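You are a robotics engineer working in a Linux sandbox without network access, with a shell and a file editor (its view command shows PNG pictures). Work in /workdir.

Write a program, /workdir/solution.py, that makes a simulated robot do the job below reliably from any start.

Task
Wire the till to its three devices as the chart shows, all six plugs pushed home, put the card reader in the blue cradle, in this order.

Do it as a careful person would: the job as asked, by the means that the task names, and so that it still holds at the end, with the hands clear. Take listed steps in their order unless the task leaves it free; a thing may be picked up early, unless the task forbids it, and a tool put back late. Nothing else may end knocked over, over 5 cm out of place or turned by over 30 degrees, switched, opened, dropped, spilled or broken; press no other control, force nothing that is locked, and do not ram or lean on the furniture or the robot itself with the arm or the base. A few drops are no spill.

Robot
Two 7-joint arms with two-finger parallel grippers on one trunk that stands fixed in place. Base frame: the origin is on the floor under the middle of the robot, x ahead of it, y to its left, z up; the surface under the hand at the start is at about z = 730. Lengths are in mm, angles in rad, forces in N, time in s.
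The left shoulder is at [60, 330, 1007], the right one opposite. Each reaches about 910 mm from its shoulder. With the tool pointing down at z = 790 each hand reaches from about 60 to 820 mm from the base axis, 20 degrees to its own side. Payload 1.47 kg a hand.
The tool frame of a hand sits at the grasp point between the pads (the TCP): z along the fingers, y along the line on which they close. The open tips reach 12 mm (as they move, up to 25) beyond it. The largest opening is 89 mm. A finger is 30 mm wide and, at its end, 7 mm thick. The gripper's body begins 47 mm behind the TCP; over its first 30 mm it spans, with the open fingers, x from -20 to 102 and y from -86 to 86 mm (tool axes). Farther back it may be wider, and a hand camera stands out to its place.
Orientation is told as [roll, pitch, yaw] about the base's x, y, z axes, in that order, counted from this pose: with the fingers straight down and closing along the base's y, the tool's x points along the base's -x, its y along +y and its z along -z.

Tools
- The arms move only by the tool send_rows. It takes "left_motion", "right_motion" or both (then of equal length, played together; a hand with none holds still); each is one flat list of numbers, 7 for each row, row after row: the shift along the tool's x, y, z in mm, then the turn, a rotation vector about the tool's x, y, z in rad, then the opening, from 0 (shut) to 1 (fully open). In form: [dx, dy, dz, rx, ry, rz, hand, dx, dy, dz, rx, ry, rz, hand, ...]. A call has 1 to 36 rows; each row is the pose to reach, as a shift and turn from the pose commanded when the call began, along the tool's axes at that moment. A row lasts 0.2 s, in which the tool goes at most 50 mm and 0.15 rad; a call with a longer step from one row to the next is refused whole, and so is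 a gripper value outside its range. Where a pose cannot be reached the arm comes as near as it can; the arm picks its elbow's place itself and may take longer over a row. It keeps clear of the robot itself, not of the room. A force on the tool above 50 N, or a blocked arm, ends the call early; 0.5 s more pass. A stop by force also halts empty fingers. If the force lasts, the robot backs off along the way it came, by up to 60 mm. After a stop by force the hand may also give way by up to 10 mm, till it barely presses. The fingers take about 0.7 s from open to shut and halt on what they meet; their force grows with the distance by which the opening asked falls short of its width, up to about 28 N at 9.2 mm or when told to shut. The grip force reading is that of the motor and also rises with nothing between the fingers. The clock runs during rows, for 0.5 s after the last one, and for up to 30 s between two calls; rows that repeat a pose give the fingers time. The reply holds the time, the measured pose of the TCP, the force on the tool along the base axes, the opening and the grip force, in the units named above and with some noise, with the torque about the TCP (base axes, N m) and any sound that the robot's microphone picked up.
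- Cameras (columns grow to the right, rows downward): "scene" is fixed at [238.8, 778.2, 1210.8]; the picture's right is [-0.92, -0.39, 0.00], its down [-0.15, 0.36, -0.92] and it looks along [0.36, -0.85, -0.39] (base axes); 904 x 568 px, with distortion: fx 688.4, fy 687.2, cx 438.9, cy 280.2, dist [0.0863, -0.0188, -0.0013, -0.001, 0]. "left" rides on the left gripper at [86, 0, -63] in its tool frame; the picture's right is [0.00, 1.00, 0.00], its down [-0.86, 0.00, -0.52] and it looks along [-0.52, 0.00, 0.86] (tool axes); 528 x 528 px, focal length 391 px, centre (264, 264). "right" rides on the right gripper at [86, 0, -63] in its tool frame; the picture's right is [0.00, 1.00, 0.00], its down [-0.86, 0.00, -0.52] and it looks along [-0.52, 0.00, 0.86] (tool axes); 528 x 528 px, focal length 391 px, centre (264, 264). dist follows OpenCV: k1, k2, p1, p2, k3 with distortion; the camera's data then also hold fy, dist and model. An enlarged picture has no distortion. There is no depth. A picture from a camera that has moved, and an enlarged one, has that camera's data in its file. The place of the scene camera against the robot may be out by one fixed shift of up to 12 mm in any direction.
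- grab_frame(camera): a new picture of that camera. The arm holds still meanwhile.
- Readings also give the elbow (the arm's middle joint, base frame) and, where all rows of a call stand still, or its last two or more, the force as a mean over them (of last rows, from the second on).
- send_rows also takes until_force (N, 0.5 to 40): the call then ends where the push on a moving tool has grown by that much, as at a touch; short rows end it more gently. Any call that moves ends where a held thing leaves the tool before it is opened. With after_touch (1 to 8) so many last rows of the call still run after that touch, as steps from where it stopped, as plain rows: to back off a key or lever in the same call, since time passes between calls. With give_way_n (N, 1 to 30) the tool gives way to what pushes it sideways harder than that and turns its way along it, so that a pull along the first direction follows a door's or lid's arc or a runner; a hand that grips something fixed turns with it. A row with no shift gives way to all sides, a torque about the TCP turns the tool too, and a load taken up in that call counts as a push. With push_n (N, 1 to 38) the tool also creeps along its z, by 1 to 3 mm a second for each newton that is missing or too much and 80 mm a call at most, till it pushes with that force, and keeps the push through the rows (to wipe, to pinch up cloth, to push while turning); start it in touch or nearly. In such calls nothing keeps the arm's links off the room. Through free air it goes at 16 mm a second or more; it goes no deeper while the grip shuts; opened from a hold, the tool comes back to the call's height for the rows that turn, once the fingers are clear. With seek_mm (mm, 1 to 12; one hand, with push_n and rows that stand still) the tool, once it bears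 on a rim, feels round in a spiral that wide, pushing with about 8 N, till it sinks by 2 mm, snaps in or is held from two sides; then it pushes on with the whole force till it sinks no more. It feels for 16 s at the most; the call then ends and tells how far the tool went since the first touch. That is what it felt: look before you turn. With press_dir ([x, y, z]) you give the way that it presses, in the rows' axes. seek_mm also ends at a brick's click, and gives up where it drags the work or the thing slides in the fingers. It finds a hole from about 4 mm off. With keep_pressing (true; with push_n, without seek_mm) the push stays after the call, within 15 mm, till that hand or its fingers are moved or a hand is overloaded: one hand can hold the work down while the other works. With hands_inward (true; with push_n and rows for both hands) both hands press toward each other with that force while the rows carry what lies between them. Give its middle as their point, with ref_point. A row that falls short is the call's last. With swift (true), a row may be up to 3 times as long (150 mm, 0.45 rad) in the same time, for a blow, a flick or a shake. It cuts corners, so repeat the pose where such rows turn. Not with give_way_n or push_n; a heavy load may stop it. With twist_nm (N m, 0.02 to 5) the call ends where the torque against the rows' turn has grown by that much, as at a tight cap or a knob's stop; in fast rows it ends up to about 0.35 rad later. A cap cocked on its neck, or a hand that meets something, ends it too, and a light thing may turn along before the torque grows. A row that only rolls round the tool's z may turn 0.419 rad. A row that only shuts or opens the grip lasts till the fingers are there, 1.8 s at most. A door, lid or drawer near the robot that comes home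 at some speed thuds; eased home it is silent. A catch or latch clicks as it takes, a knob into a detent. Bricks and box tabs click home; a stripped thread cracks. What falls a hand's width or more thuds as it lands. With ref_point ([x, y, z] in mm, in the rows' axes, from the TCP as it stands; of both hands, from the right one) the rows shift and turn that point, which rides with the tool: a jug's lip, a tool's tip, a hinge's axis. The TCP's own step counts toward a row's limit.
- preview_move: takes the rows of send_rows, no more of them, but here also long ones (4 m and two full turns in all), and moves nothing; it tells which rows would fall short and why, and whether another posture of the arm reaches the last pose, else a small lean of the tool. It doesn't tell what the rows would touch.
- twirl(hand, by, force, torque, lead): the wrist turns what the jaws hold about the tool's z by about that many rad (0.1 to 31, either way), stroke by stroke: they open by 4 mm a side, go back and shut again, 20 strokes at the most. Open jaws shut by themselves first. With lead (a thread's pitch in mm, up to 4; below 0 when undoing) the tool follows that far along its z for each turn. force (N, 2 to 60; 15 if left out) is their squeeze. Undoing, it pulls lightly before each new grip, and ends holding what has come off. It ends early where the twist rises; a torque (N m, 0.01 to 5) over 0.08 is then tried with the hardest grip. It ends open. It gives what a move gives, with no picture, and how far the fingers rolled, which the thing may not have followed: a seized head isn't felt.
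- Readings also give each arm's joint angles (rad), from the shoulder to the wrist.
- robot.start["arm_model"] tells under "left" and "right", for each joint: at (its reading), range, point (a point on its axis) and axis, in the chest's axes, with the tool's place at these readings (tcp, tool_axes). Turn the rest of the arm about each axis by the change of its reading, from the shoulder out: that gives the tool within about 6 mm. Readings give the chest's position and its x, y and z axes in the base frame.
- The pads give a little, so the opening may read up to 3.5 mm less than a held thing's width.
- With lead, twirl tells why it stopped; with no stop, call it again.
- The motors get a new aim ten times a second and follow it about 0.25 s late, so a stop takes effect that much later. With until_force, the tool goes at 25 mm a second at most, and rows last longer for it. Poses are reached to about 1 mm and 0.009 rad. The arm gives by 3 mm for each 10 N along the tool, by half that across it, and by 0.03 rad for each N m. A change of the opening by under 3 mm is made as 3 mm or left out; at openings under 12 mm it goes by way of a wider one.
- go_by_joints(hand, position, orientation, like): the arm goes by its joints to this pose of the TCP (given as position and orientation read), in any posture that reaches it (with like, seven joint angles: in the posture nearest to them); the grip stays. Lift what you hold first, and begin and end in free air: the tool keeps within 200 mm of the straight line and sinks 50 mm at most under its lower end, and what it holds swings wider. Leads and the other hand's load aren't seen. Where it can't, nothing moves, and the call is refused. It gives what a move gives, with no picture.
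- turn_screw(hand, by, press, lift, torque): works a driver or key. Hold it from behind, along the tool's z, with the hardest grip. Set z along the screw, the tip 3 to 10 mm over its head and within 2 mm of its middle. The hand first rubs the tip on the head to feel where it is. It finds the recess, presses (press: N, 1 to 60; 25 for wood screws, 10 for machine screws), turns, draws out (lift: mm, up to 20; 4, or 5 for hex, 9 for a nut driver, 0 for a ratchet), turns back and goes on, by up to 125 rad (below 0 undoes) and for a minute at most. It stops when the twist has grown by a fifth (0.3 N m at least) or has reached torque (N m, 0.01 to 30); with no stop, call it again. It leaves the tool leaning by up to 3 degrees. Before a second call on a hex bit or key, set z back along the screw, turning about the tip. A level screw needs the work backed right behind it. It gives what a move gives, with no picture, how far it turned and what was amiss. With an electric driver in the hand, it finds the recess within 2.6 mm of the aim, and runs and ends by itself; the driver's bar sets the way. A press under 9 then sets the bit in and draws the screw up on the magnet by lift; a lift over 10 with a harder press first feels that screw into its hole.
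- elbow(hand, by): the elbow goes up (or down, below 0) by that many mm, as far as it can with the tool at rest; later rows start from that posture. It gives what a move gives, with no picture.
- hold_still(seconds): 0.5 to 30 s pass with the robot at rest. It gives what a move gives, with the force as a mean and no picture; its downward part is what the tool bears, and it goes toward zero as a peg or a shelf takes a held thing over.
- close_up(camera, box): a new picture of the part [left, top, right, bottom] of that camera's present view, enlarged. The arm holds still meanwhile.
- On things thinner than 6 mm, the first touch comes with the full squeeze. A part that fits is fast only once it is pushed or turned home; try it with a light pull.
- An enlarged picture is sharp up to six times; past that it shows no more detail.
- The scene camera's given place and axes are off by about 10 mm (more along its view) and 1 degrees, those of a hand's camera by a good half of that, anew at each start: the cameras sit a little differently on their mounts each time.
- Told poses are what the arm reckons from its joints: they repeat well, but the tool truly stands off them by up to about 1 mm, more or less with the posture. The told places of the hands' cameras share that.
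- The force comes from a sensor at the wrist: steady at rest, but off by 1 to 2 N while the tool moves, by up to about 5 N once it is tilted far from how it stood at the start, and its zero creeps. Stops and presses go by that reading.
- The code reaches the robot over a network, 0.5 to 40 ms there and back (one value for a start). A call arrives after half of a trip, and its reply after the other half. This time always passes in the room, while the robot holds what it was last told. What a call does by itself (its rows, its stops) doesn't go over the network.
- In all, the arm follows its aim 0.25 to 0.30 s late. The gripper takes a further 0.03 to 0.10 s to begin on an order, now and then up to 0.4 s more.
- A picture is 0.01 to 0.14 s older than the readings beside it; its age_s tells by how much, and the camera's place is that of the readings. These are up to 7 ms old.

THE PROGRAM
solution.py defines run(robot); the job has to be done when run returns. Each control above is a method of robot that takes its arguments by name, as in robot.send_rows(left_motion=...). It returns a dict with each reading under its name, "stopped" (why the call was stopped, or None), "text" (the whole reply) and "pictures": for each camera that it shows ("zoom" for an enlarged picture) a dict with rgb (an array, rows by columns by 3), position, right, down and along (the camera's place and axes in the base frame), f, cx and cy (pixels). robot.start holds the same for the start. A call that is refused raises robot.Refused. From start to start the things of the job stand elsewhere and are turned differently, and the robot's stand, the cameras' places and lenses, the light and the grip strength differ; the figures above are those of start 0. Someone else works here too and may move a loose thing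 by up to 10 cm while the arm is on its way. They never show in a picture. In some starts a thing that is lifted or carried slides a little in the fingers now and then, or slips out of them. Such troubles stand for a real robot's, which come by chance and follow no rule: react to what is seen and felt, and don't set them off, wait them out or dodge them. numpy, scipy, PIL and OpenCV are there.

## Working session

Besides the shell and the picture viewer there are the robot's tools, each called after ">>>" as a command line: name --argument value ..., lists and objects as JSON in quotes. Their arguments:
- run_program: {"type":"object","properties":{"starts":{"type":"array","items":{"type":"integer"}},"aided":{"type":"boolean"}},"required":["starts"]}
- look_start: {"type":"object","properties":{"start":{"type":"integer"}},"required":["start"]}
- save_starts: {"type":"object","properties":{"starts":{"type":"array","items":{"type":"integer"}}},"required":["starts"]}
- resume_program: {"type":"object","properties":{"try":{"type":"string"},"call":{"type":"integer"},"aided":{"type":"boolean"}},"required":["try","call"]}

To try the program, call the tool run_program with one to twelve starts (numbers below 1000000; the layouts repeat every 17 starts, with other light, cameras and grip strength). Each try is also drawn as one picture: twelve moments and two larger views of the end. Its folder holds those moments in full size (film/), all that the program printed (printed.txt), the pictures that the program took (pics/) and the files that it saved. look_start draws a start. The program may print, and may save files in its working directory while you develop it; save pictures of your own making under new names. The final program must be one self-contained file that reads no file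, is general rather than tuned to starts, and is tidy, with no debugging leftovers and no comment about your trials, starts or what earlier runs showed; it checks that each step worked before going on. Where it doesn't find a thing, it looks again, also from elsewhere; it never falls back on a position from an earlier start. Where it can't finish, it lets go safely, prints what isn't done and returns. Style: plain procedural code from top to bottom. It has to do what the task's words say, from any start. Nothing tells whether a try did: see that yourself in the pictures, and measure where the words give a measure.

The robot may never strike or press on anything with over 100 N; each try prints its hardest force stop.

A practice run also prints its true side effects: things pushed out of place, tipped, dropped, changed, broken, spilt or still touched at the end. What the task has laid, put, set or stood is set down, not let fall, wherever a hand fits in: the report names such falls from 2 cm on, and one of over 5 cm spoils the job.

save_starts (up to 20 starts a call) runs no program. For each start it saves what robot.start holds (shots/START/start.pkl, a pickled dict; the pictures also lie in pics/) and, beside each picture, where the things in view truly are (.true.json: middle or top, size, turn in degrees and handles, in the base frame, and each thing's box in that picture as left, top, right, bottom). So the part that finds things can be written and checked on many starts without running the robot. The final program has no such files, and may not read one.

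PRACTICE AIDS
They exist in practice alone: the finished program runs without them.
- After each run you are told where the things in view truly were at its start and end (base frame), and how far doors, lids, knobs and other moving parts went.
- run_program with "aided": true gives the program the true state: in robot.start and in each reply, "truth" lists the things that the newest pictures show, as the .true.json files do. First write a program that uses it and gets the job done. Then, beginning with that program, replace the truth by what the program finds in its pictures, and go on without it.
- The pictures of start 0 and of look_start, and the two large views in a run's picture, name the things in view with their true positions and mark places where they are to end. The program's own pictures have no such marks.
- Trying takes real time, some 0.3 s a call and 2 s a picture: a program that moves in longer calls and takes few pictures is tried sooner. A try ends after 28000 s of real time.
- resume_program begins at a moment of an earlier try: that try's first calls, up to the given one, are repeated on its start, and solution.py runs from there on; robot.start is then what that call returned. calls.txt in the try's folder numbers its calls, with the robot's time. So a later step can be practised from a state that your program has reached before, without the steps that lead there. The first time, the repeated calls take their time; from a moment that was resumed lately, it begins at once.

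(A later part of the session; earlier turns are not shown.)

View /workdir/m.jpg

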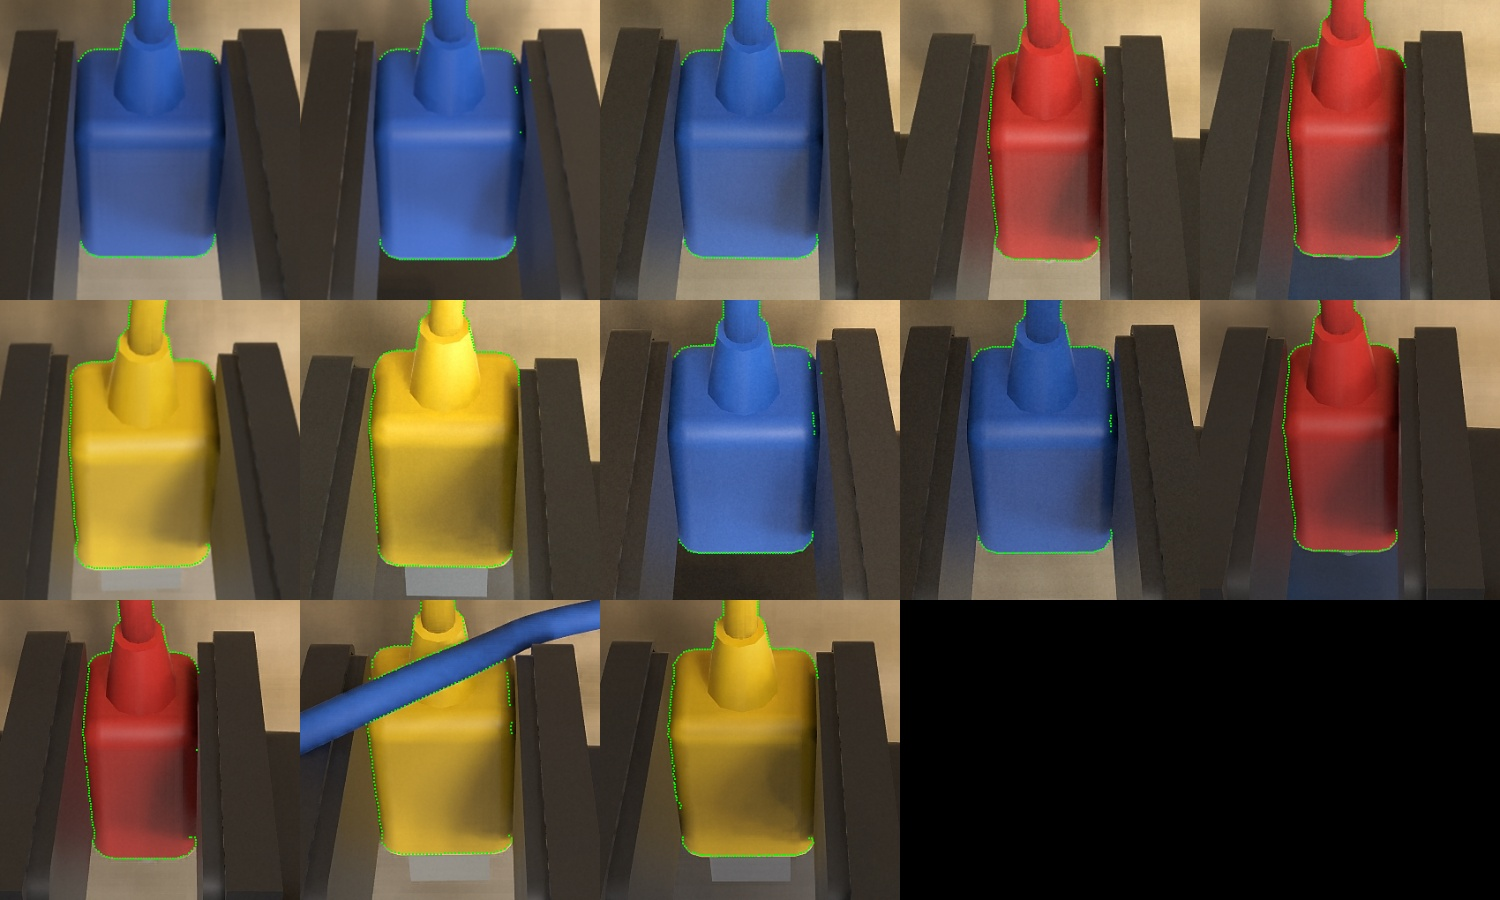

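```bash
cd /workdir && ls && cat build.sh && wc -l src/* && cat src/a_head.py src/b_arms.py
```

```text
build.sh
cal.py
cal005.pkl
fing005.pkl
geo.py
kin.py
m.jpg
m1.jpg
m2.py
mont.py
mont2.py
pics
runs
shots
showlog.py
solution.py
src
src_v1
start0
t1.py
t_cal.py
t_col.py
t_fing.py
t_fing2.py
t_fing3.py
t_plug.py
t_sock.py
tlib.py
tr.py
v
x1.py
x2.py
x3.py
x4.py
x5.py
xlib.py
#!/bin/bash
cd /workdir
if [ "$1" = final ]; then cat src/[a-h]_*.py | grep -v '#D$' > solution.py; else cat src/[a-y]_*.py > solution.py; fi
python -c "import ast;ast.parse(open('solution.py').read())" && wc -l solution.py
  106 src/a_head.py
  137 src/b_arms.py
  110 src/c_camera.py
  123 src/d_sockets.py
  201 src/e_things.py
  107 src/f_scene.py
  303 src/g_plan.py
  374 src/h_do.py
   44 src/y_debug.py
 1505 total
"""Wire the till to its printer, cradle and scanner, then lay the card reader in the cradle.

Lengths are in mm, angles in rad, forces in N. A pose is a pair (position, axes), with the
axes as the columns of a matrix. Plugs and the reader have x along their length and z up.
"""
import itertools

import cv2
import numpy as np
from scipy import ndimage, special
from scipy.optimize import least_squares
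from scipy.spatial.transform import Rotation

# The leads as the chart shows them: the device each one serves, its plugs and its sockets.
LEADS = {
    "blue": {"device": "printer", "width": 19.0, "tip": 9.0, "cable": 330.0, "hole": (13.1, 5.6), "corner": 0.1},
    "red": {"device": "cradle", "width": 15.0, "tip": 10.0, "cable": 330.0, "hole": (6.5, 6.5), "corner": 3.25},
    "yellow": {"device": "scanner", "width": 19.0, "tip": 13.0, "cable": 400.0, "hole": (13.1, 9.0), "corner": 0.1},
}
PLUG_LENGTH, PLUG_HEIGHT, PLUG_ROUNDING, SLEEVE_LENGTH = 30.0, 15.0, 2.8, 10.0
# The devices stand in a row with their sockets toward the robot: mm to the left of the till's middle socket.
SOCKET_ROW = {("blue", "printer"): 290.0, ("blue", "till"): 75.0, ("red", "till"): 0.0,
              ("yellow", "till"): -75.0, ("red", "cradle"): -215.0, ("yellow", "scanner"): -345.0}
SOCKET_HEIGHT, SOCKET_RIM = 24.0, 0.75
READER_SIZE = np.array([118.0, 56.0, 28.0])
# The room the devices take, from the table under the till's middle socket: depth, left, height (from, to).
DEVICE_BOXES = [
    (0, 200, -112, 112, 0, 49), (33, 200, -108, 108, 0, 133),                                   # till
    (0, 150, 235, 345, 0, 49), (28, 150, 237, 343, 0, 130),                                     # printer
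    (0, 22, -258, -172, 0, 50), (0, 165, -257, -173, 0, 38), (154, 165, -257, -173, 0, 43),     # cradle
    (0, 92, -384, -306, 0, 47), (31, 97, -379, -311, 0, 141),                                   # scanner
]
# The goods at both ends of the free stretch of counter, and the chart behind it.
BORDER_BOXES = [(-200, 60, -800, -543, 0, 45), (-150, 0, -800, -576, 0, 115),
                (-270, 200, 590, 800, 0, 70), (190, 330, -230, 260, 0, 270)]
FREE_STRETCH = np.array([[-262.0, -545.0], [130.0, 590.0]])
POCKET = np.array([88.0, 0.0, 6.0])  # the floor of the cradle's pocket, from its socket

X, Y, Z = np.eye(3)
TOOL_DOWN = np.diag([-1.0, 1.0, -1.0])
SIDE = {"left": 1, "right": -1}
FULL_OPENING = 89.0
TRAVEL_HEIGHT = 225.0
MOST_STRAIN = 1.0
HOVER = 90.0
CARRY_FORCE = 8.0
MAP_STEP = 2.0
CAMERA_PLACE = np.array([86.2, 0.0, -63.3])
CAMERA_AXES = np.array([[0, 1, 0], [-0.8556, 0, -0.5177], [-0.5177, 0, 0.8556]]).T
# Straight pieces of one open finger's outline in the tool frame; the other is its mirror image.
FINGER_EDGES = np.array([
    [[9.0, 44.4, 10.85], [-10.0, 44.4, 10.85]],
    [[-14.32, 44.4, 6.0], [-14.32, 44.4, -14.0]],
    [[15.4, 51.6, 10.0], [15.4, 51.6, 0.0]],
    [[15.4, 47.0, 11.0], [15.4, 49.5, 11.0]],
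])

state = {}


# ---------------------------------------------------------------- geometry

def turned(yaw, pitch=0.0, roll=0.0):
    return Rotation.from_euler("xyz", [roll, pitch, yaw]).as_matrix()


def tool_axes(yaw, lean=0.0):
    """Fingers down, closing across the heading `yaw`, their tips leaning ahead by `lean`."""
    return turned(yaw, -lean) @ TOOL_DOWN


def heading(direction):
    return float(np.arctan2(direction[1], direction[0]))


def unit(vectors):
    return vectors / (np.linalg.norm(vectors, axis=-1, keepdims=True) + 1e-9)


def compose(outer, inner):
    return outer[0] + outer[1] @ inner[0], outer[1] @ inner[1]


def inverse(pose):
    return -pose[1].T @ pose[0], pose[1].T


def shifted(pose, shift):
    return pose[0] + shift, pose[1]


def nudged(pose, step):
    """The pose after a shift and a turn along its own axes."""
    return compose(pose, (step[:3], cv2.Rodrigues(step[3:6])[0]))


def angle_between(axes, other):
    return float(np.linalg.norm(cv2.Rodrigues(axes.T @ other)[0]))


def box_distance(points, half, rounding=0.0):
    """Signed distance of points from a rounded box about the origin."""
    outside = np.abs(points) - half + rounding
    return np.linalg.norm(np.maximum(outside, 0), axis=-1) + np.minimum(outside.max(axis=-1), 0) - rounding


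# ---------------------------------------------------------------- arms

def act(control, **arguments):
    state["reply"] = getattr(state["robot"], control)(**arguments)
    trace(control, arguments)  #D
    return state["reply"]


def tool_pose(hand):
    roll, pitch, yaw = state["reply"][hand + "_orientation"]
    return np.array(state["reply"][hand + "_position"], float), turned(yaw, pitch, roll) @ TOOL_DOWN


def grip_width(hand):
    return state["reply"][hand + "_gripper_width"]


def joint_angles(hand):
    return np.array(state["reply"][hand + "_joint angles"], float)


def arm_chain(hand, joints):
    """The tool's pose, and each joint's place and axis, at these joint angles."""
    start = state["robot"].start
    model = start["arm_model"][hand]
    place, axes = np.array(start["chest position"], float), np.array(start["chest axes"], float).T
    points, directions = [], []
    for point, axis, angle in zip(np.array(model["point"]), np.array(model["axis"]), joints - model["at"]):
        points.append(place + axes @ point)
        directions.append(axes @ axis)
        axes = axes @ cv2.Rodrigues(axis * angle)[0]
        place = points[-1] - axes @ point
    return (place + axes @ model["tcp"], axes @ np.array(model["tool_axes"]).T), np.array(points), np.array(directions)


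def solve_arm(hand, pose, wrist):
    """Joint angles for a tool pose with the last joint near `wrist`, and how strained that posture is."""
    model = state["robot"].start["arm_model"][hand]
    low, high = np.array(model["range"]).T
    azimuth = heading(pose[0] - model["point"][0])
    roll = np.pi + SIDE[hand] * (heading(np.cross(pose[1][:, 1], Z)) - azimuth)
    roll += 2 * np.pi * np.round((wrist - roll) / (2 * np.pi))
    joints = np.clip([-SIDE[hand] * azimuth, 0.4, 0.0, 1.8, 0.0, 1.3, roll], low, high)
    for _ in range(40):
        reached, points, directions = arm_chain(hand, joints)
        error = np.r_[pose[0] - reached[0], 300 * cv2.Rodrigues(pose[1] @ reached[1].T)[0].ravel()]
        slope = np.r_[np.cross(directions, reached[0] - points).T, 300 * directions.T]
        cramp = joints - np.clip(joints, low + 0.4, high - 0.4)
        strain = np.r_[0.5 * joints[2], 3 * cramp]
        easing = np.r_[0.5 * np.eye(7)[[2]], 3 * np.diag(cramp != 0), 0.5 * np.eye(7)]
        step = np.linalg.lstsq(np.r_[slope / 10, easing], np.r_[error / 10, -strain, np.zeros(7)], rcond=None)[0]
        joints = np.clip(joints + step / max(1.0, np.abs(step).max() / 0.4), low, high)
        if np.abs(step).max() < 0.004:
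            break
    return joints, np.linalg.norm(strain) if np.linalg.norm(error) < 2 else np.inf


def path_strain(hand, poses, wrist):
    """The posture at the first pose and the worst strain along the poses."""
    first, worst = None, 0.0
    for pose in poses:
        joints, strain = solve_arm(hand, pose, wrist)
        first, worst, wrist = joints if first is None else first, max(worst, strain), joints[6]
        if worst > MOST_STRAIN:
            return first, np.inf
    return first, worst


def row_to(hand, pose):
    shift, axes = compose(inverse(tool_pose(hand)), pose)
    return np.r_[shift, cv2.Rodrigues(axes)[0].ravel()]


def move(hand, pose, opening=None, step=45.0, rest=0, **options):
    """A straight move of the tool, with the fingers going to `opening`; tells whether it got there."""
    if opening is not None:
        state["opening"][hand] = opening
    whole = row_to(hand, pose)
    count = int(np.clip(np.ceil(max(np.linalg.norm(whole[:3]) / step, np.linalg.norm(whole[3:]) / 0.12)), 1, 36 - rest))
    shares = [(row + 1) / count for row in range(count)] + [1.0] * rest
    rows = [float(value) for share in shares for value in (*(whole * share), state["opening"][hand] / FULL_OPENING)]
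    reply = act("send_rows", **{hand + "_motion": rows}, **options)
    place, axes = tool_pose(hand)
    return not reply["stopped"] and np.linalg.norm(place - pose[0]) < 4 and angle_between(axes, pose[1]) < 0.04


def set_fingers(hand, opening):
    state["opening"][hand] = opening
    act("send_rows", **{hand + "_motion": [0.0] * 6 + [opening / FULL_OPENING]})
    return grip_width(hand)


def overhead(pose):
    """The pose raised, and drawn back, to where the hand is over everything on the counter."""
    rise = max(state["table"] + TRAVEL_HEIGHT - pose[0][2], 0.0)
    return shifted(pose, np.array([-0.5 * rise, 0.0, rise]))


def swing(hand, pose, wrist=None):
    """Bring an empty hand to a pose from above, by its joints."""
    if tool_pose(hand)[0][2] < state["table"] + TRAVEL_HEIGHT - 10:
        move(hand, overhead(tool_pose(hand)))
    above, now = overhead(pose), joint_angles(hand)[6]
    postures = [solve_arm(hand, above, side) for side in ((-2.5, 2.5) if wrist is None else (wrist,))]
    joints = min(postures, key=lambda posture: posture[1] + 0.1 * abs(posture[0][6] - now))[0]
    orientation = Rotation.from_matrix(above[1] @ TOOL_DOWN).as_euler("xyz")
    for detour in (False, True):
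        try:
            if detour:
                move(hand, (resting_place(hand), tool_pose(hand)[1]))
            act("go_by_joints", hand=hand, position=above[0].tolist(), orientation=orientation.tolist(), like=joints.tolist())
            break
        except state["robot"].Refused as refusal:
            print('refused', hand, above[0].round(), refusal)  #D
            if detour:
                return False
    return move(hand, pose)


def resting_place(hand):
    return np.array([320.0, SIDE[hand] * 520.0, 1060.0])


def rest(hand):
    """Take a hand out of the way, without unwinding its wrist."""
    if np.linalg.norm(tool_pose(hand)[0] - resting_place(hand)) > 20:
        wrist = np.sign(joint_angles(hand)[6])
        swing(hand, (resting_place(hand), tool_axes(SIDE[hand] * (0.63 - 0.4 * wrist))), 2.5 * wrist)


def travel(hand, pose, wrist=None):
    """Bring an empty hand to a pose, fingers wide open, with the other hand out of its way."""
    rest("left" if hand == "right" else "right")
    state["busy"], state["opening"][hand] = hand, FULL_OPENING
    return swing(hand, pose, wrist)
```

```bash
cd /workdir && cat src/c_camera.py src/d_sockets.py
```

```text
# ---------------------------------------------------------------- cameras

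def mounted(pose, fix):
    """A camera's told pose with its mounting error (mm, mrad) taken out."""
    return nudged(pose, np.r_[fix[:3], fix[3:6] / 1000])


def as_view(hand, picture):
    left, _, right = np.linalg.svd(np.array([picture["right"], picture["down"], picture["along"]]).T)
    rgb = picture["rgb"].astype(np.float32)
    return {"hand": hand, "rgb": rgb, "grey": rgb.mean(axis=2), "f": picture["f"],
            "centre": np.array([picture["cx"], picture["cy"]]) - 0.5,
            "told": (np.array(picture["position"], float), left @ right)}


def look(hand, spot=None, size=None):
    """A picture from a hand at rest; with `spot`, an enlarged one of `size` mm round that point."""
    act("hold_still", seconds=0.5)
    if spot is None:
        return as_view(hand, state["robot"].grab_frame(camera=hand)["pictures"][hand])
    lens = state["lens"][hand]
    pose = mounted(compose(tool_pose(hand), (CAMERA_PLACE, CAMERA_AXES)), state["camera_fix"][hand])
    limit = min(lens["rgb"].shape[:2])
    half = min(lens["f"] * size / 2 / np.linalg.norm(spot - pose[0]), limit / 2)
    middle = np.clip(pixels(lens, spot, pose), half, limit - half)
    box = np.round(np.r_[middle - half, middle + half]).clip(0, limit).tolist()
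    return as_view(hand, state["robot"].close_up(camera=hand, box=box)["pictures"]["zoom"])


def looking_at(target, distance, elevation, yaw):
    """The tool pose whose camera looks down at a point."""
    axes = tool_axes(yaw, np.arctan2(CAMERA_AXES[2, 2], -CAMERA_AXES[0, 2]) - elevation)
    return target - axes @ (distance * CAMERA_AXES[:, 2] + CAMERA_PLACE), axes


def camera_pose(view):
    return mounted(view["told"], state["camera_fix"][view["hand"]])


def pixels(view, points, pose=None):
    place, axes = pose or camera_pose(view)
    local = (points - place) @ axes
    return view["centre"] + view["f"] * local[..., :2] / np.maximum(local[..., 2:], 1.0)


def rays(view, spots):
    flat = (spots - view["centre"]) / view["f"]
    return unit(np.concatenate([flat, np.ones_like(flat[..., :1])], axis=-1) @ camera_pose(view)[1].T)


def sample(image, spots):
    spots = spots.astype(np.float32)
    return cv2.remap(image, spots[..., 0], spots[..., 1], cv2.INTER_LINEAR)


def in_picture(view, spots, margin=2):
    return np.all((spots >= margin) & (spots < np.array(view["rgb"].shape[1::-1]) - 1 - margin), axis=-1)


def finger_outline(view, fix):
    """Ends and outward normals of the fingers' edges in the picture."""
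    pose = mounted((CAMERA_PLACE, CAMERA_AXES), fix)
    ends = pixels(view, np.concatenate([FINGER_EDGES, FINGER_EDGES * [1, -1, 1]]), pose)
    inner = pixels(view, np.repeat([[3.0, 46.0, 0.0], [3.0, -46.0, 0.0]], len(FINGER_EDGES), axis=0), pose)
    normals = unit(ends[:, 1] - ends[:, 0])[:, ::-1] * [1, -1]
    return ends, normals * np.sign(np.sum(normals * (ends.mean(axis=1) - inner), axis=1))[:, None]


def rough_mounting(view, backdrop):
    """The camera's shift that puts the fingers' outline between dark and bright."""
    def contrast(fix):
        ends, normals = finger_outline(view, fix)
        outside, inside = (sample(backdrop, np.clip(ends + side * normals[:, None], 0, len(backdrop) - 1)) for side in (7, -7))
        return np.log((outside + 20) / (inside + 20)).sum()

    shifts = itertools.product(np.arange(-16.0, 17, 2), np.arange(-16.0, 17, 2), np.arange(-24.0, 25, 3))
    return max((np.r_[shift, np.zeros(4)] for shift in shifts), key=contrast)


def calibrate_camera(views):
    """Mounting error of a hand camera from where the open fingers stand in its pictures, or None."""
    brightest = np.sort([view["grey"] for view in views], axis=0)[-2:].mean(axis=0)
    brightest = cv2.GaussianBlur(brightest, (0, 0), 0.7)
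    fix = rough_mounting(views[0], cv2.GaussianBlur(brightest, (0, 0), 3.0))
    for reach in (16, 10, 6, 5):
        ends, normals = finger_outline(views[0], fix)
        steps = np.arange(-reach, reach, 0.25)
        found = []
        for edge, ((start, end), normal) in enumerate(zip(ends, normals)):
            lines = np.linspace(start, end, int(np.linalg.norm(end - start) / 2) + 2)[:, None] + steps[:, None] * normal
            profiles = sample(brightest, np.clip(lines, 0, len(brightest) - 1))
            slopes = ndimage.gaussian_filter1d(profiles, 2.5, axis=1, order=1)
            peaks = np.argmax(slopes / (ndimage.minimum_filter1d(profiles, 17, axis=1) + 15), axis=1)
            for line, slope, peak in zip(lines, slopes, peaks):
                if slope[peak] > 0.5 and 10 < peak < len(steps) - 11 and in_picture(views[0], line[peak], 4):
                    weights = np.maximum(slope[peak - 10:peak + 11] - 0.3 * slope[peak], 0)
                    found.append([edge, *(weights @ line[peak - 10:peak + 11] / weights.sum())])
        if len(found) < 30:
            return None
        edges, spots = np.array(found)[:, 0].astype(int), np.array(found)[:, 1:]

        def misfit(trial):
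            ends, normals = finger_outline(views[0], trial)
            across = np.sum((spots - ends[edges, 0]) * normals[edges], axis=1) - trial[6]
            return np.r_[across, trial / [4, 4, 8, 8, 8, 8, 0.2] * reach / 25]

        fix = least_squares(misfit, fix, loss="soft_l1", f_scale=reach / 25).x
    return fix[:6] if np.sum(np.abs(misfit(fix)) < 0.5) > 90 and np.abs(fix).max() < 45 else None


# ---------------------------------------------------------------- sockets

def socket_layers(colour, across, up, blur):
    """Shares of hole, rim and face at these offsets from a socket's middle."""
    lead = LEADS[colour]
    distance = box_distance(np.stack([across, up], axis=-1), np.array(lead["hole"]) / 2, lead["corner"])
    hole, within_rim = special.ndtr(-distance / blur), special.ndtr((SOCKET_RIM - distance) / blur)
    return np.stack([hole, within_rim - hole, 1 - within_rim], axis=-1)


def socket_patch(colour, step, margin):
    half = np.round((np.array(LEADS[colour]["hole"]) / 2 + margin) / step).astype(int)
    return np.meshgrid(np.arange(-half[0], half[0] + 1) * step, np.arange(-half[1], half[1] + 1) * step)


def socket_templates(colour, step, blur, margin):
    """The socket's look on a dark, a grey and a light face."""
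    layers = socket_layers(colour, *socket_patch(colour, step, margin), blur)
    return [(layers @ [0, 1, face]).astype(np.float32) for face in (0.1, 0.45, 1.1)]


def likeness(image, template, grain):
    """Normalised correlation round each pixel; contrast below `grain` counts for little."""
    size = template.shape[::-1]
    kernel = template - template.mean()
    spread = cv2.blur(image * image, size) - cv2.blur(image, size) ** 2
    product = cv2.filter2D(image, -1, kernel / np.linalg.norm(kernel))
    return product / np.sqrt(template.size * (np.maximum(spread, 0) + grain ** 2))


def face_grid(x, across, up):
    return np.stack(np.broadcast_arrays(x, across[None, :], up[:, None]), axis=-1)


def find_till(views):
    """Sweep an upright plane through the room for the till's three sockets; gives the middle one's place."""
    step = 1.25
    across, up = np.arange(-500, 760, step), np.arange(725, 785, step)
    templates = {colour: socket_templates(colour, step, 0.8, 4.0)[-1] for colour in LEADS}
    best_score, best_place = 0.0, None
    for x in np.arange(520, 840, 3.0):
        scores = {colour: np.zeros((len(up), len(across))) for colour in LEADS}
        for view in views:
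            seen = np.flatnonzero(in_picture(view, pixels(view, face_grid(x, across, up[[len(up) // 2]])))[0])
            if len(seen) > 40:
                part = slice(seen[0], seen[-1])
                strip = sample(view["grey"], pixels(view, face_grid(x, across[part], up)))
                for colour in LEADS:
                    scores[colour][:, part] += np.maximum(likeness(strip, templates[colour], 5.0), 0) ** 6
        together = np.prod([np.roll(scores[colour], -round(SOCKET_ROW[colour, "till"] / step), axis=1) for colour in LEADS], axis=0)
        row, column = np.unravel_index(together.argmax(), together.shape)
        if together[row, column] > best_score:
            best_score, best_place = together[row, column], np.array([x, across[column], up[row]])
    print('till', best_place, round(best_score ** (1 / 3), 2))  #D
    return best_place if best_score > 0.5 else None


def socket_misfit(view, colour, middle):
    """What a socket's pattern at this place leaves unexplained in a picture."""
    across, up = socket_patch(colour, 0.2, 2.0)
    spots = pixels(view, middle + across[..., None] * Y + up[..., None] * Z)
    pixel = np.linalg.norm(middle - camera_pose(view)[0]) / view["f"]
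    values = ndimage.map_coordinates(view["grey"], spots.reshape(-1, 2).T[::-1], order=1, mode="nearest", output=float)
    layers = socket_layers(colour, across, up, 0.1 + 0.7 * pixel).reshape(-1, 3)
    levels = np.linalg.lstsq(layers, values, rcond=None)[0]
    return (values - layers @ levels) / (np.linalg.norm(values - values.mean()) + 100)


def find_socket(views, colour, guess, depth_spread):
    """A socket's middle, within some mm of the guess, from the pictures that show it; or None."""
    step = 0.2
    offsets = np.arange(-16, 16, step)
    near = np.abs(offsets) < 7
    grid = face_grid(guess[0], guess[1] + offsets, guess[2] + offsets)
    shown, places = [], []
    for view in views:
        blur = 0.2 + 0.7 * np.linalg.norm(guess - camera_pose(view)[0]) / view["f"]
        face = sample(view["grey"], pixels(view, grid))
        scores = np.max([likeness(face, template, 3.0) for template in socket_templates(colour, step, blur, 2.0)], axis=0)
        scores *= near[:, None] & near & in_picture(view, pixels(view, grid), 10)
        if scores.max() > 0.7:
            shown.append(view)
            places.append(grid[np.unravel_index(scores.argmax(), scores.shape)])
    if not shown:
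        return None
    start = np.median(places, axis=0)

    def misfit(shift):
        return np.r_[np.concatenate([socket_misfit(view, colour, start + shift) for view in shown]), 0.03 * shift[0] / depth_spread]

    fit = least_squares(misfit, np.zeros(3), xtol=1e-3, ftol=1e-5, max_nfev=20)
    print('socket', colour, (start + fit.x).round(2), (start + fit.x - guess).round(2), len(shown), round(float(np.sqrt(2 * fit.cost / len(shown))), 2))  #D
    return start + fit.x


def find_devices():
    """Look along the counter with both hands, set their cameras right and find the row of sockets."""
    views = {hand: [] for hand in SIDE}
    for distance, elevation, reach in ((350, 0.68, 680), (300, 0.85, 720)):
        for hand in SIDE:
            for y, yaw in ((330, 0.15), (200, -0.3), (120, 0.2), (30, -0.35)):
                target = np.array([reach, 80 + SIDE[hand] * y, 780])
                travel(hand, looking_at(target, distance, elevation, SIDE[hand] * yaw))
                views[hand].append(look(hand))
            state["lens"][hand], state["camera_fix"][hand] = views[hand][0], calibrate_camera(views[hand])
            print('fix', hand, np.round(state["camera_fix"][hand], 2))  #D
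        if any(fix is None for fix in state["camera_fix"].values()):
            continue
        every = views["left"] + views["right"]
        middle = find_till(every)
        if middle is None:
            continue
        offsets = {colour: SOCKET_ROW[colour, "till"] * Y for colour in LEADS}
        found = {colour: find_socket(every, colour, middle + offsets[colour], 5.0) for colour in LEADS}
        if all(place is not None for place in found.values()):
            middle = np.mean([found[colour] - offsets[colour] for colour in LEADS], axis=0)
            state["origin"] = middle - SOCKET_HEIGHT * Z
            state["table"] = state["origin"][2]
            state["sockets"] = {socket: middle + offset * Y for socket, offset in SOCKET_ROW.items()}
            return True
    return False
```

```bash
cd /workdir && cat src/e_things.py src/f_scene.py
```

```text
# ---------------------------------------------------------------- plugs, cables and the reader

def table_grid(low, high, step, height):
    """Points on a level plane; rows run along x, columns along y."""
    xs, ys = np.arange(low[0], high[0], step), np.arange(low[1], high[1], step)
    return np.stack(np.broadcast_arrays(xs[:, None], ys[None, :], state["table"] + height), axis=-1)


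def balanced(view):
    """Red, green and blue of a picture as shares of the table's own colour."""
    if "balanced" not in view:
        view["balanced"] = cv2.GaussianBlur(view["rgb"], (0, 0), 0.6) / state["wood"][view["hand"]]
    return np.moveaxis(view["balanced"], 2, 0)


def tint(view, colour):
    """How much of a lead's colour each pixel holds, and which pixels have that colour."""
    red, green, blue = balanced(view)
    if colour == "yellow":
        return green - blue, (green - blue > 0.3 * green + 0.04) & (green > 0.72 * red)
    if colour == "red":
        return red - green, (red - green > 0.3 * red + 0.03) & (blue < 0.85 * red)
    return blue - 1.25 * red, blue - 2.3 * red > 0.08


def plug_distance(colour, local):
    """Signed distance from a plug's body with its sleeve and the start of its cable."""
    body = box_distance(local, np.array([PLUG_LENGTH, LEADS[colour]["width"], PLUG_HEIGHT]) / 2, PLUG_ROUNDING)
    behind, off_axis = -local[..., 0] - PLUG_LENGTH / 2, np.hypot(local[..., 1], local[..., 2])
    sleeve = np.maximum(off_axis - 4.1 + 0.12 * behind, np.maximum(-behind, behind - SLEEVE_LENGTH))
    cable = np.maximum(off_axis - 2.0, np.maximum(-behind, behind - 2 * SLEEVE_LENGTH))
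    return np.minimum(body, np.minimum(sleeve, cable))


def passing(colour, pose, origin, directions):
    """How far each ray passes from the plug's surface, and at which point in the plug's own frame."""
    origin, directions = (origin - pose[0]) @ pose[1], directions @ pose[1]
    nearest = (np.array([-5.0, 0, 0]) - origin) @ directions.T
    points = origin + (nearest[:, None] + np.arange(-24.0, 25.0))[..., None] * directions[:, None]
    distances = plug_distance(colour, points)
    return distances.min(axis=1), points[np.arange(len(points)), distances.argmin(axis=1)]


def colour_edges(view, colour, middle):
    """Outline, to a part of a pixel, of what has a lead's colour near this point."""
    strength, mask = tint(view, colour)
    per_mm = view["f"] / np.linalg.norm(middle - camera_pose(view)[0])
    near = np.hypot(*(np.indices(mask.shape) - pixels(view, middle)[::-1, None, None])) < 20 * per_mm
    if not (mask & near).any():
        return None
    full = np.percentile(strength[mask & near], 70)
    mask = (strength > 0.4 * full) & cv2.dilate(mask.astype(np.uint8), np.ones((7, 7))).astype(bool)
    outlines = cv2.findContours(mask.astype(np.uint8), cv2.RETR_LIST, cv2.CHAIN_APPROX_NONE)[0]
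    spots = np.concatenate([outline[:, 0] for outline in outlines if len(outline) > 15] + [np.zeros((0, 2), int)])
    spots = spots[(np.linalg.norm(spots - pixels(view, middle), axis=1) < 40 * per_mm) & in_picture(view, spots, 5)]
    spots = spots[::len(spots) // 400 + 1]
    if len(spots) < 20:
        return None
    smooth = cv2.GaussianBlur(mask.astype(np.float32), (0, 0), 1.5)
    inward = unit(np.stack(np.gradient(smooth)[::-1], axis=-1)[spots[:, 1], spots[:, 0]])
    steps = np.linspace(-1, 1, 17) * np.clip(0.7 * per_mm, 2.0, 4.0)
    rise = np.gradient(sample(strength.astype(np.float32), spots[:, None] + steps[:, None] * inward[:, None]), axis=1)
    weights = np.maximum(rise - 0.4 * rise.max(axis=1, keepdims=True), 0) + 1e-9
    sharp = rise.sum(axis=1) > 0.4 * full
    return (spots + (weights @ steps / weights.sum(axis=1))[:, None] * inward)[sharp] if sharp.sum() > 20 else None


def fit_plug(view, colour, guess, spread, flanks=True):
    """A plug's pose from its outline, and the share of the outline that was seen.

    `spread` tells how far the guess may be out along and about each of the plug's axes.
    The flanks are left out where the fingers shade them.
    """
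    spots = colour_edges(view, colour, guess[0])
    if spots is None:
        return guess, 0.0
    origin, directions = camera_pose(view)[0], rays(view, spots)
    pixel = np.linalg.norm(guess[0] - origin) / view["f"]
    fine = 0.1 + 0.35 * pixel
    step = np.zeros(6)
    for gate in (6.0, 3.0, 0.5 + 2 * fine):
        gap, local = passing(colour, nudged(guess, step * spread), origin, directions)
        used = (np.abs(gap) < gate) & (local[:, 0] > -PLUG_LENGTH / 2 - SLEEVE_LENGTH - 1)
        used &= flanks | (np.abs(local[:, 1]) < LEADS[colour]["width"] / 2 - PLUG_ROUNDING)
        if used.sum() < 15:
            return guess, 0.0
        weight = np.sqrt(30 / used.sum()) / fine

        def misfit(trial):
            gaps = passing(colour, nudged(guess, trial * spread), origin, directions[used])[0]
            return np.r_[weight * gaps / (1 + (3 * gaps / gate) ** 2) ** 0.25, trial]

        step = least_squares(misfit, step, xtol=1e-3, ftol=1e-3, max_nfev=20).x
    pose = nudged(guess, step * spread)
    gap, local = passing(colour, pose, origin, directions)
    on_body = spots[(np.abs(gap) < 2.5 * fine) & (local[:, 0] > -PLUG_LENGTH / 2)] - pixels(view, pose[0])
    sectors = np.floor(np.arctan2(on_body[:, 1], on_body[:, 0]) / np.pi * 10)
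    return pose, len(np.unique(sectors)) / 20


def aim_plug(view, colour, middle):
    """The way a plug lying near this point points: its sleeve and cable are behind it, nothing is ahead."""
    half = LEADS[colour]["width"] / 2
    inside = [(x, y, 1) for x in (-12, 0, 12) for y in (2.5 - half, half - 2.5)] + [(x, 0, 2) for x in (-19, -23, -27, -31)]
    outside = [(x, y, -1) for x in (-10, 0, 10) for y in (-half - 6, half + 6)] + [(25, y, -1) for y in (-5, 0, 5)]
    probes = np.array(inside + outside + [(-26, -9, -1), (-26, 9, -1)], float)
    mask = cv2.GaussianBlur(tint(view, colour)[1].astype(np.float32), (0, 0), 0.7)
    poses = [(middle + [dx, dy, 0], axes) for axes in map(turned, np.radians(np.arange(-180, 180, 10)))
             for dx in (-4, -2, 0, 2, 4) for dy in (-4, -2, 0, 2, 4)]
    points = np.array([place + (probes * [1, 1, 0]) @ axes.T for place, axes in poses])
    scores = sample(mask, pixels(view, points)) @ probes[:, 2]
    return poses[scores.argmax()], scores.max() / probes[:, 2].clip(0).sum()


def hidden(view, points, boxes, margin):
    """Which points lie in or behind one of the boxes, as the camera sees them."""
    covered = np.zeros(view["rgb"].shape[:2], np.uint8)
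    for pose, half in boxes:
        corners = pose[0] + (np.array(list(itertools.product((-1, 1), repeat=3))) * (half + margin)) @ pose[1].T
        cv2.fillConvexPoly(covered, cv2.convexHull(np.clip(pixels(view, corners), -9999, 9999).astype(np.int32)), 1)
    return sample(covered, pixels(view, points)) > 0


def find_plugs(view, colour, low, high, covers):
    """All plugs of a colour that lie on this part of the table, the plainest first."""
    grid = table_grid(low, high, 1.0, PLUG_HEIGHT / 2)
    mask = (sample(tint(view, colour)[1].astype(np.float32), pixels(view, grid)) > 0.5) & ~hidden(view, grid, covers, 1.0)
    depth = cv2.distanceTransform(cv2.morphologyEx(mask.astype(np.uint8), cv2.MORPH_CLOSE, np.ones((7, 7))), cv2.DIST_L2, 5)
    cores, count = ndimage.label(depth > 5.0)
    found = []
    for label in range(1, count + 1):
        core = cores == label
        if 15 < core.sum() < 1200:
            guess, shape = aim_plug(view, colour, grid[core].mean(axis=0))
            if shape > 0.4:
                pose, seen = fit_plug(view, colour, guess, np.array([4, 4, 1.0, 0.03, 0.05, 0.25]))
                if seen > 0.4 and shape + seen > 1.1:
                    found.append({"colour": colour, "pose": pose, "score": shape + seen})
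    return sorted(found, key=lambda plug: -plug["score"])


def reader_layers(along, across, blur):
    """Shares of screen, white keys, coloured keys and casing on the reader's top."""
    def patch(x, y, half):
        return special.ndtr(-box_distance(np.stack([along - x, across - y], axis=-1), np.array(half), 2.0) / blur)

    columns = (-15.8, 0.0, 15.8)
    screen = patch(31.8, 0.0, (18.6, 22.8))
    white = sum(patch(x, y, (5.5, 7.1)) for x in (1.5, -10.9, -23.3, -35.7) for y in columns)
    coloured = [patch(-48.1, y, (5.5, 7.1)) for y in columns]
    return np.stack([screen, white, *coloured, 1 - screen - white - sum(coloured)], axis=-1)


def fit_reader(view, guess, spread):
    """The reader's pose from the pattern on its top, and how well that pattern matches."""
    along, across = (axis.ravel() for axis in np.meshgrid(np.arange(-56, 56.1, 1.0), np.arange(-25, 25.1, 1.0)))
    local = np.c_[along, across, np.full(len(along), READER_SIZE[2] / 2)]
    shown = in_picture(view, pixels(view, guess[0] + local @ guess[1].T), 12)
    if shown.mean() < 0.4:
        return guess, 0.0
    pixel = np.linalg.norm(guess[0] - camera_pose(view)[0]) / view["f"]
    step = np.zeros(6)
    for blur in (3.0, 1.5, 0.7):
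        grey = cv2.GaussianBlur(view["grey"], (0, 0), blur / pixel)
        layers = reader_layers(along[shown], across[shown], np.hypot(blur, pixel))
        basis = np.linalg.svd(layers, full_matrices=False)[0]

        def misfit(trial):
            place, axes = nudged(guess, trial * spread)
            values = ndimage.map_coordinates(grey, pixels(view, place + local[shown] @ axes.T).T[::-1], order=1, mode="nearest")
            return np.r_[(values - basis @ (basis.T @ values)) / (np.linalg.norm(values - values.mean()) + 100), 0.02 * trial]

        step = least_squares(misfit, step, xtol=1e-3, ftol=1e-4, max_nfev=20).x
    return nudged(guess, step * spread), 1 - np.linalg.norm(misfit(step)[:-6])


def find_reader(view, low, high, floor=0.0):
    """The reader lying face up on this part of the table, or None."""
    step = 2.0
    grid = table_grid(low, high, step, floor + READER_SIZE[2])
    top = sample(cv2.GaussianBlur(view["grey"], (0, 0), 1.0), pixels(view, grid))
    offsets = np.stack(np.meshgrid(*2 * [np.arange(-32, 33) * step], indexing="ij"), axis=-1)
    best_score, guess = 0.0, None
    for yaw in np.radians(np.arange(-180, 180, 6)):
        local = offsets @ turned(yaw)[:2, :2]
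        on_top = np.all(np.abs(local) < READER_SIZE[:2] / 2 - 1, axis=-1).astype(np.float32)
        look = reader_layers(local[..., 0], local[..., 1], 1.5) @ [0.8, 0.9, 0.4, 0.7, 0.4, 0.0]
        kernel = (look - look[on_top > 0].mean()) * on_top
        total, squares = cv2.filter2D(top, -1, on_top), cv2.filter2D(top * top, -1, on_top)
        spread = np.sqrt(np.maximum(squares - total ** 2 / on_top.sum(), 0) + 100 * on_top.sum())
        scores = cv2.filter2D(top, -1, kernel / np.linalg.norm(kernel)) / spread
        if scores.max() > best_score:
            best_score = scores.max()
            guess = grid[np.unravel_index(scores.argmax(), scores.shape)] - READER_SIZE[2] / 2 * Z, turned(yaw)
    if best_score < 0.6:
        return None
    pose, match = fit_reader(view, guess, np.array([4, 4, 3, 0.04, 0.03, 0.1]))
    print('reader', pose[0].round(1), round(heading(pose[1][:, 0]), 2), round(best_score, 2), round(match, 2))  #D
    return pose if match > 0.3 else None


# ---------------------------------------------------------------- what lies where

def fixed_boxes(extents):
    extents = np.array(extents, float)
    return [((state["origin"] + (low + high) / 2, np.eye(3)), (high - low) / 2) for low, high in zip(extents[:, ::2], extents[:, 1::2])]


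def plug_box(colour, pose):
    half = np.array([PLUG_LENGTH + SLEEVE_LENGTH + LEADS[colour]["tip"], LEADS[colour]["width"], PLUG_HEIGHT]) / 2
    return shifted(pose, pose[1][:, 0] * (LEADS[colour]["tip"] - SLEEVE_LENGTH) / 2), half


def seated_pose(socket):
    return state["sockets"][socket] - PLUG_LENGTH / 2 * X, np.eye(3)


def loose_boxes(scene, but=None):
    things = scene["plugs"] + ([scene["reader"]] if scene["reader"] else [])
    return [thing["box"] for thing in things if thing is not but]


def obstacles(scene, but=None):
    seated = [plug_box(socket[0], seated_pose(socket)) for socket in state["seated"]]
    return fixed_boxes(DEVICE_BOXES + BORDER_BOXES) + seated + loose_boxes(scene, but)


def distance_to(points, boxes):
    return min([box_distance((points - pose[0]) @ pose[1], half).min() for pose, half in boxes] + [1000.0])


def patch(pose, along, across, step=2.0):
    """Points of a rectangle in a thing's own level plane."""
    xs, ys = (np.linspace(*ends, int(abs(ends[1] - ends[0]) / step) + 2) for ends in (along, across))
    return pose[0] + np.array([(x, y, 0.0) for x in xs for y in ys]) @ pose[1].T


def on_map(layer, points):
    cells = np.round((points[..., :2] - state["origin"][:2] - FREE_STRETCH[0]) / MAP_STEP).astype(int)
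    inside = np.all((cells >= 0) & (cells < layer.shape), axis=-1)
    cells = np.clip(cells, 0, np.array(layer.shape) - 1)
    return layer[cells[..., 0], cells[..., 1]] & inside


def top_view(y, back=170.0, yaw=0.0):
    """A picture from above the counter, at this place along the row."""
    place = state["origin"] + [-back, y, 320.0]
    place[0] = min(place[0], 540.0)
    hand = state["busy"] if abs(place[1]) < 40 else "left" if place[1] > 0 else "right"
    travel(hand, (place, tool_axes(yaw)))
    view = look(hand)
    if hand not in state["wood"]:
        bare = table_grid(place[:2] - [60, 150], place[:2] + [120, 150], 4.0, 0.0)
        state["wood"][hand] = np.median(sample(view["rgb"], pixels(view, bare)).reshape(-1, 3), axis=0)
    return view


def read_scene(views):
    """The loose plugs, the reader and a map of the cables, from pictures taken from above."""
    low, high = state["origin"][:2] + FREE_STRETCH
    scene = {"plugs": [], "reader": None}
    covers = fixed_boxes(DEVICE_BOXES + BORDER_BOXES) + [plug_box(socket[0], seated_pose(socket)) for socket in state["seated"]]
    for view in sorted(views, key=lambda view: view["told"][0][1]):
        y = view["told"][0][1]
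        pose = find_reader(view, (low[0], max(y - 320, low[1] - 40)), (high[0], y + 320))
        if pose is not None:
            scene["reader"] = {"pose": pose, "box": (pose, READER_SIZE / 2)}
            covers.append(scene["reader"]["box"])
            break
    for colour in LEADS:
        found = [dict(plug, view=view) for view in views for plug in find_plugs(view, colour, low, high, covers)]
        kept = []
        for plug in sorted(found, key=lambda plug: abs(plug["pose"][0][1] - plug["view"]["told"][0][1]) / 1000 - plug["score"]):
            if len(kept) < len(free_sockets(colour)) and all(np.linalg.norm(plug["pose"][0] - other["pose"][0]) > 14 for other in kept):
                kept.append(dict(plug, box=plug_box(colour, plug["pose"])))
        scene["plugs"] += kept
    grid = table_grid(low, high, MAP_STEP, 2.0)
    nearest = np.argmin([np.abs(grid[..., 1] - view["told"][0][1]) + 1e4 * ~in_picture(view, pixels(view, grid)) for view in views], axis=0)
    scene["cable"] = {colour: np.zeros(grid.shape[:2], bool) for colour in LEADS}
    for (number, view), colour in itertools.product(enumerate(views), LEADS):
        plugs = [plug["box"] for plug in scene["plugs"] if plug["colour"] == colour]
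        coloured = sample(tint(view, colour)[1].astype(np.float32), pixels(view, grid)) > 0.3
        scene["cable"][colour] |= coloured & (nearest == number) & ~hidden(view, grid, covers + plugs, 2.0)
    scene["cables"] = np.any(list(scene["cable"].values()), axis=0)
    for plug in scene["plugs"]:
        top = patch(shifted(plug["pose"], 8 * Z), (-20, 12), (-6, 6))
        others = np.any([tint(plug["view"], colour)[1] for colour in LEADS if colour != plug["colour"]], axis=0)
        plug["buried"] = sample(others.astype(np.float32), pixels(plug["view"], top[None])).mean() > 0.04
    return scene


def free_sockets(colour):
    return [socket for socket in SOCKET_ROW if socket[0] == colour and socket not in state["seated"]]


def survey():
    """Look the counter over from above, and from more places while something is missing."""
    places = [-330.0, -125.0, 260.0]
    views = [top_view(y) for y in (places if state["busy"] == "right" else places[::-1])]
    scene = read_scene(views)
    for extra in ([(-440.0, 150.0), (-280.0, 130.0), (-145.0, 130.0)], [(30.0, 200.0), (175.0, 130.0), (420.0, 170.0)]):
        if len(scene["plugs"]) + len(state["seated"]) < len(SOCKET_ROW) or scene["reader"] is None:
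            views += [top_view(*place) for place in extra]
            scene = read_scene(views)
    show_scene(scene, views)  #D
    return scene
```

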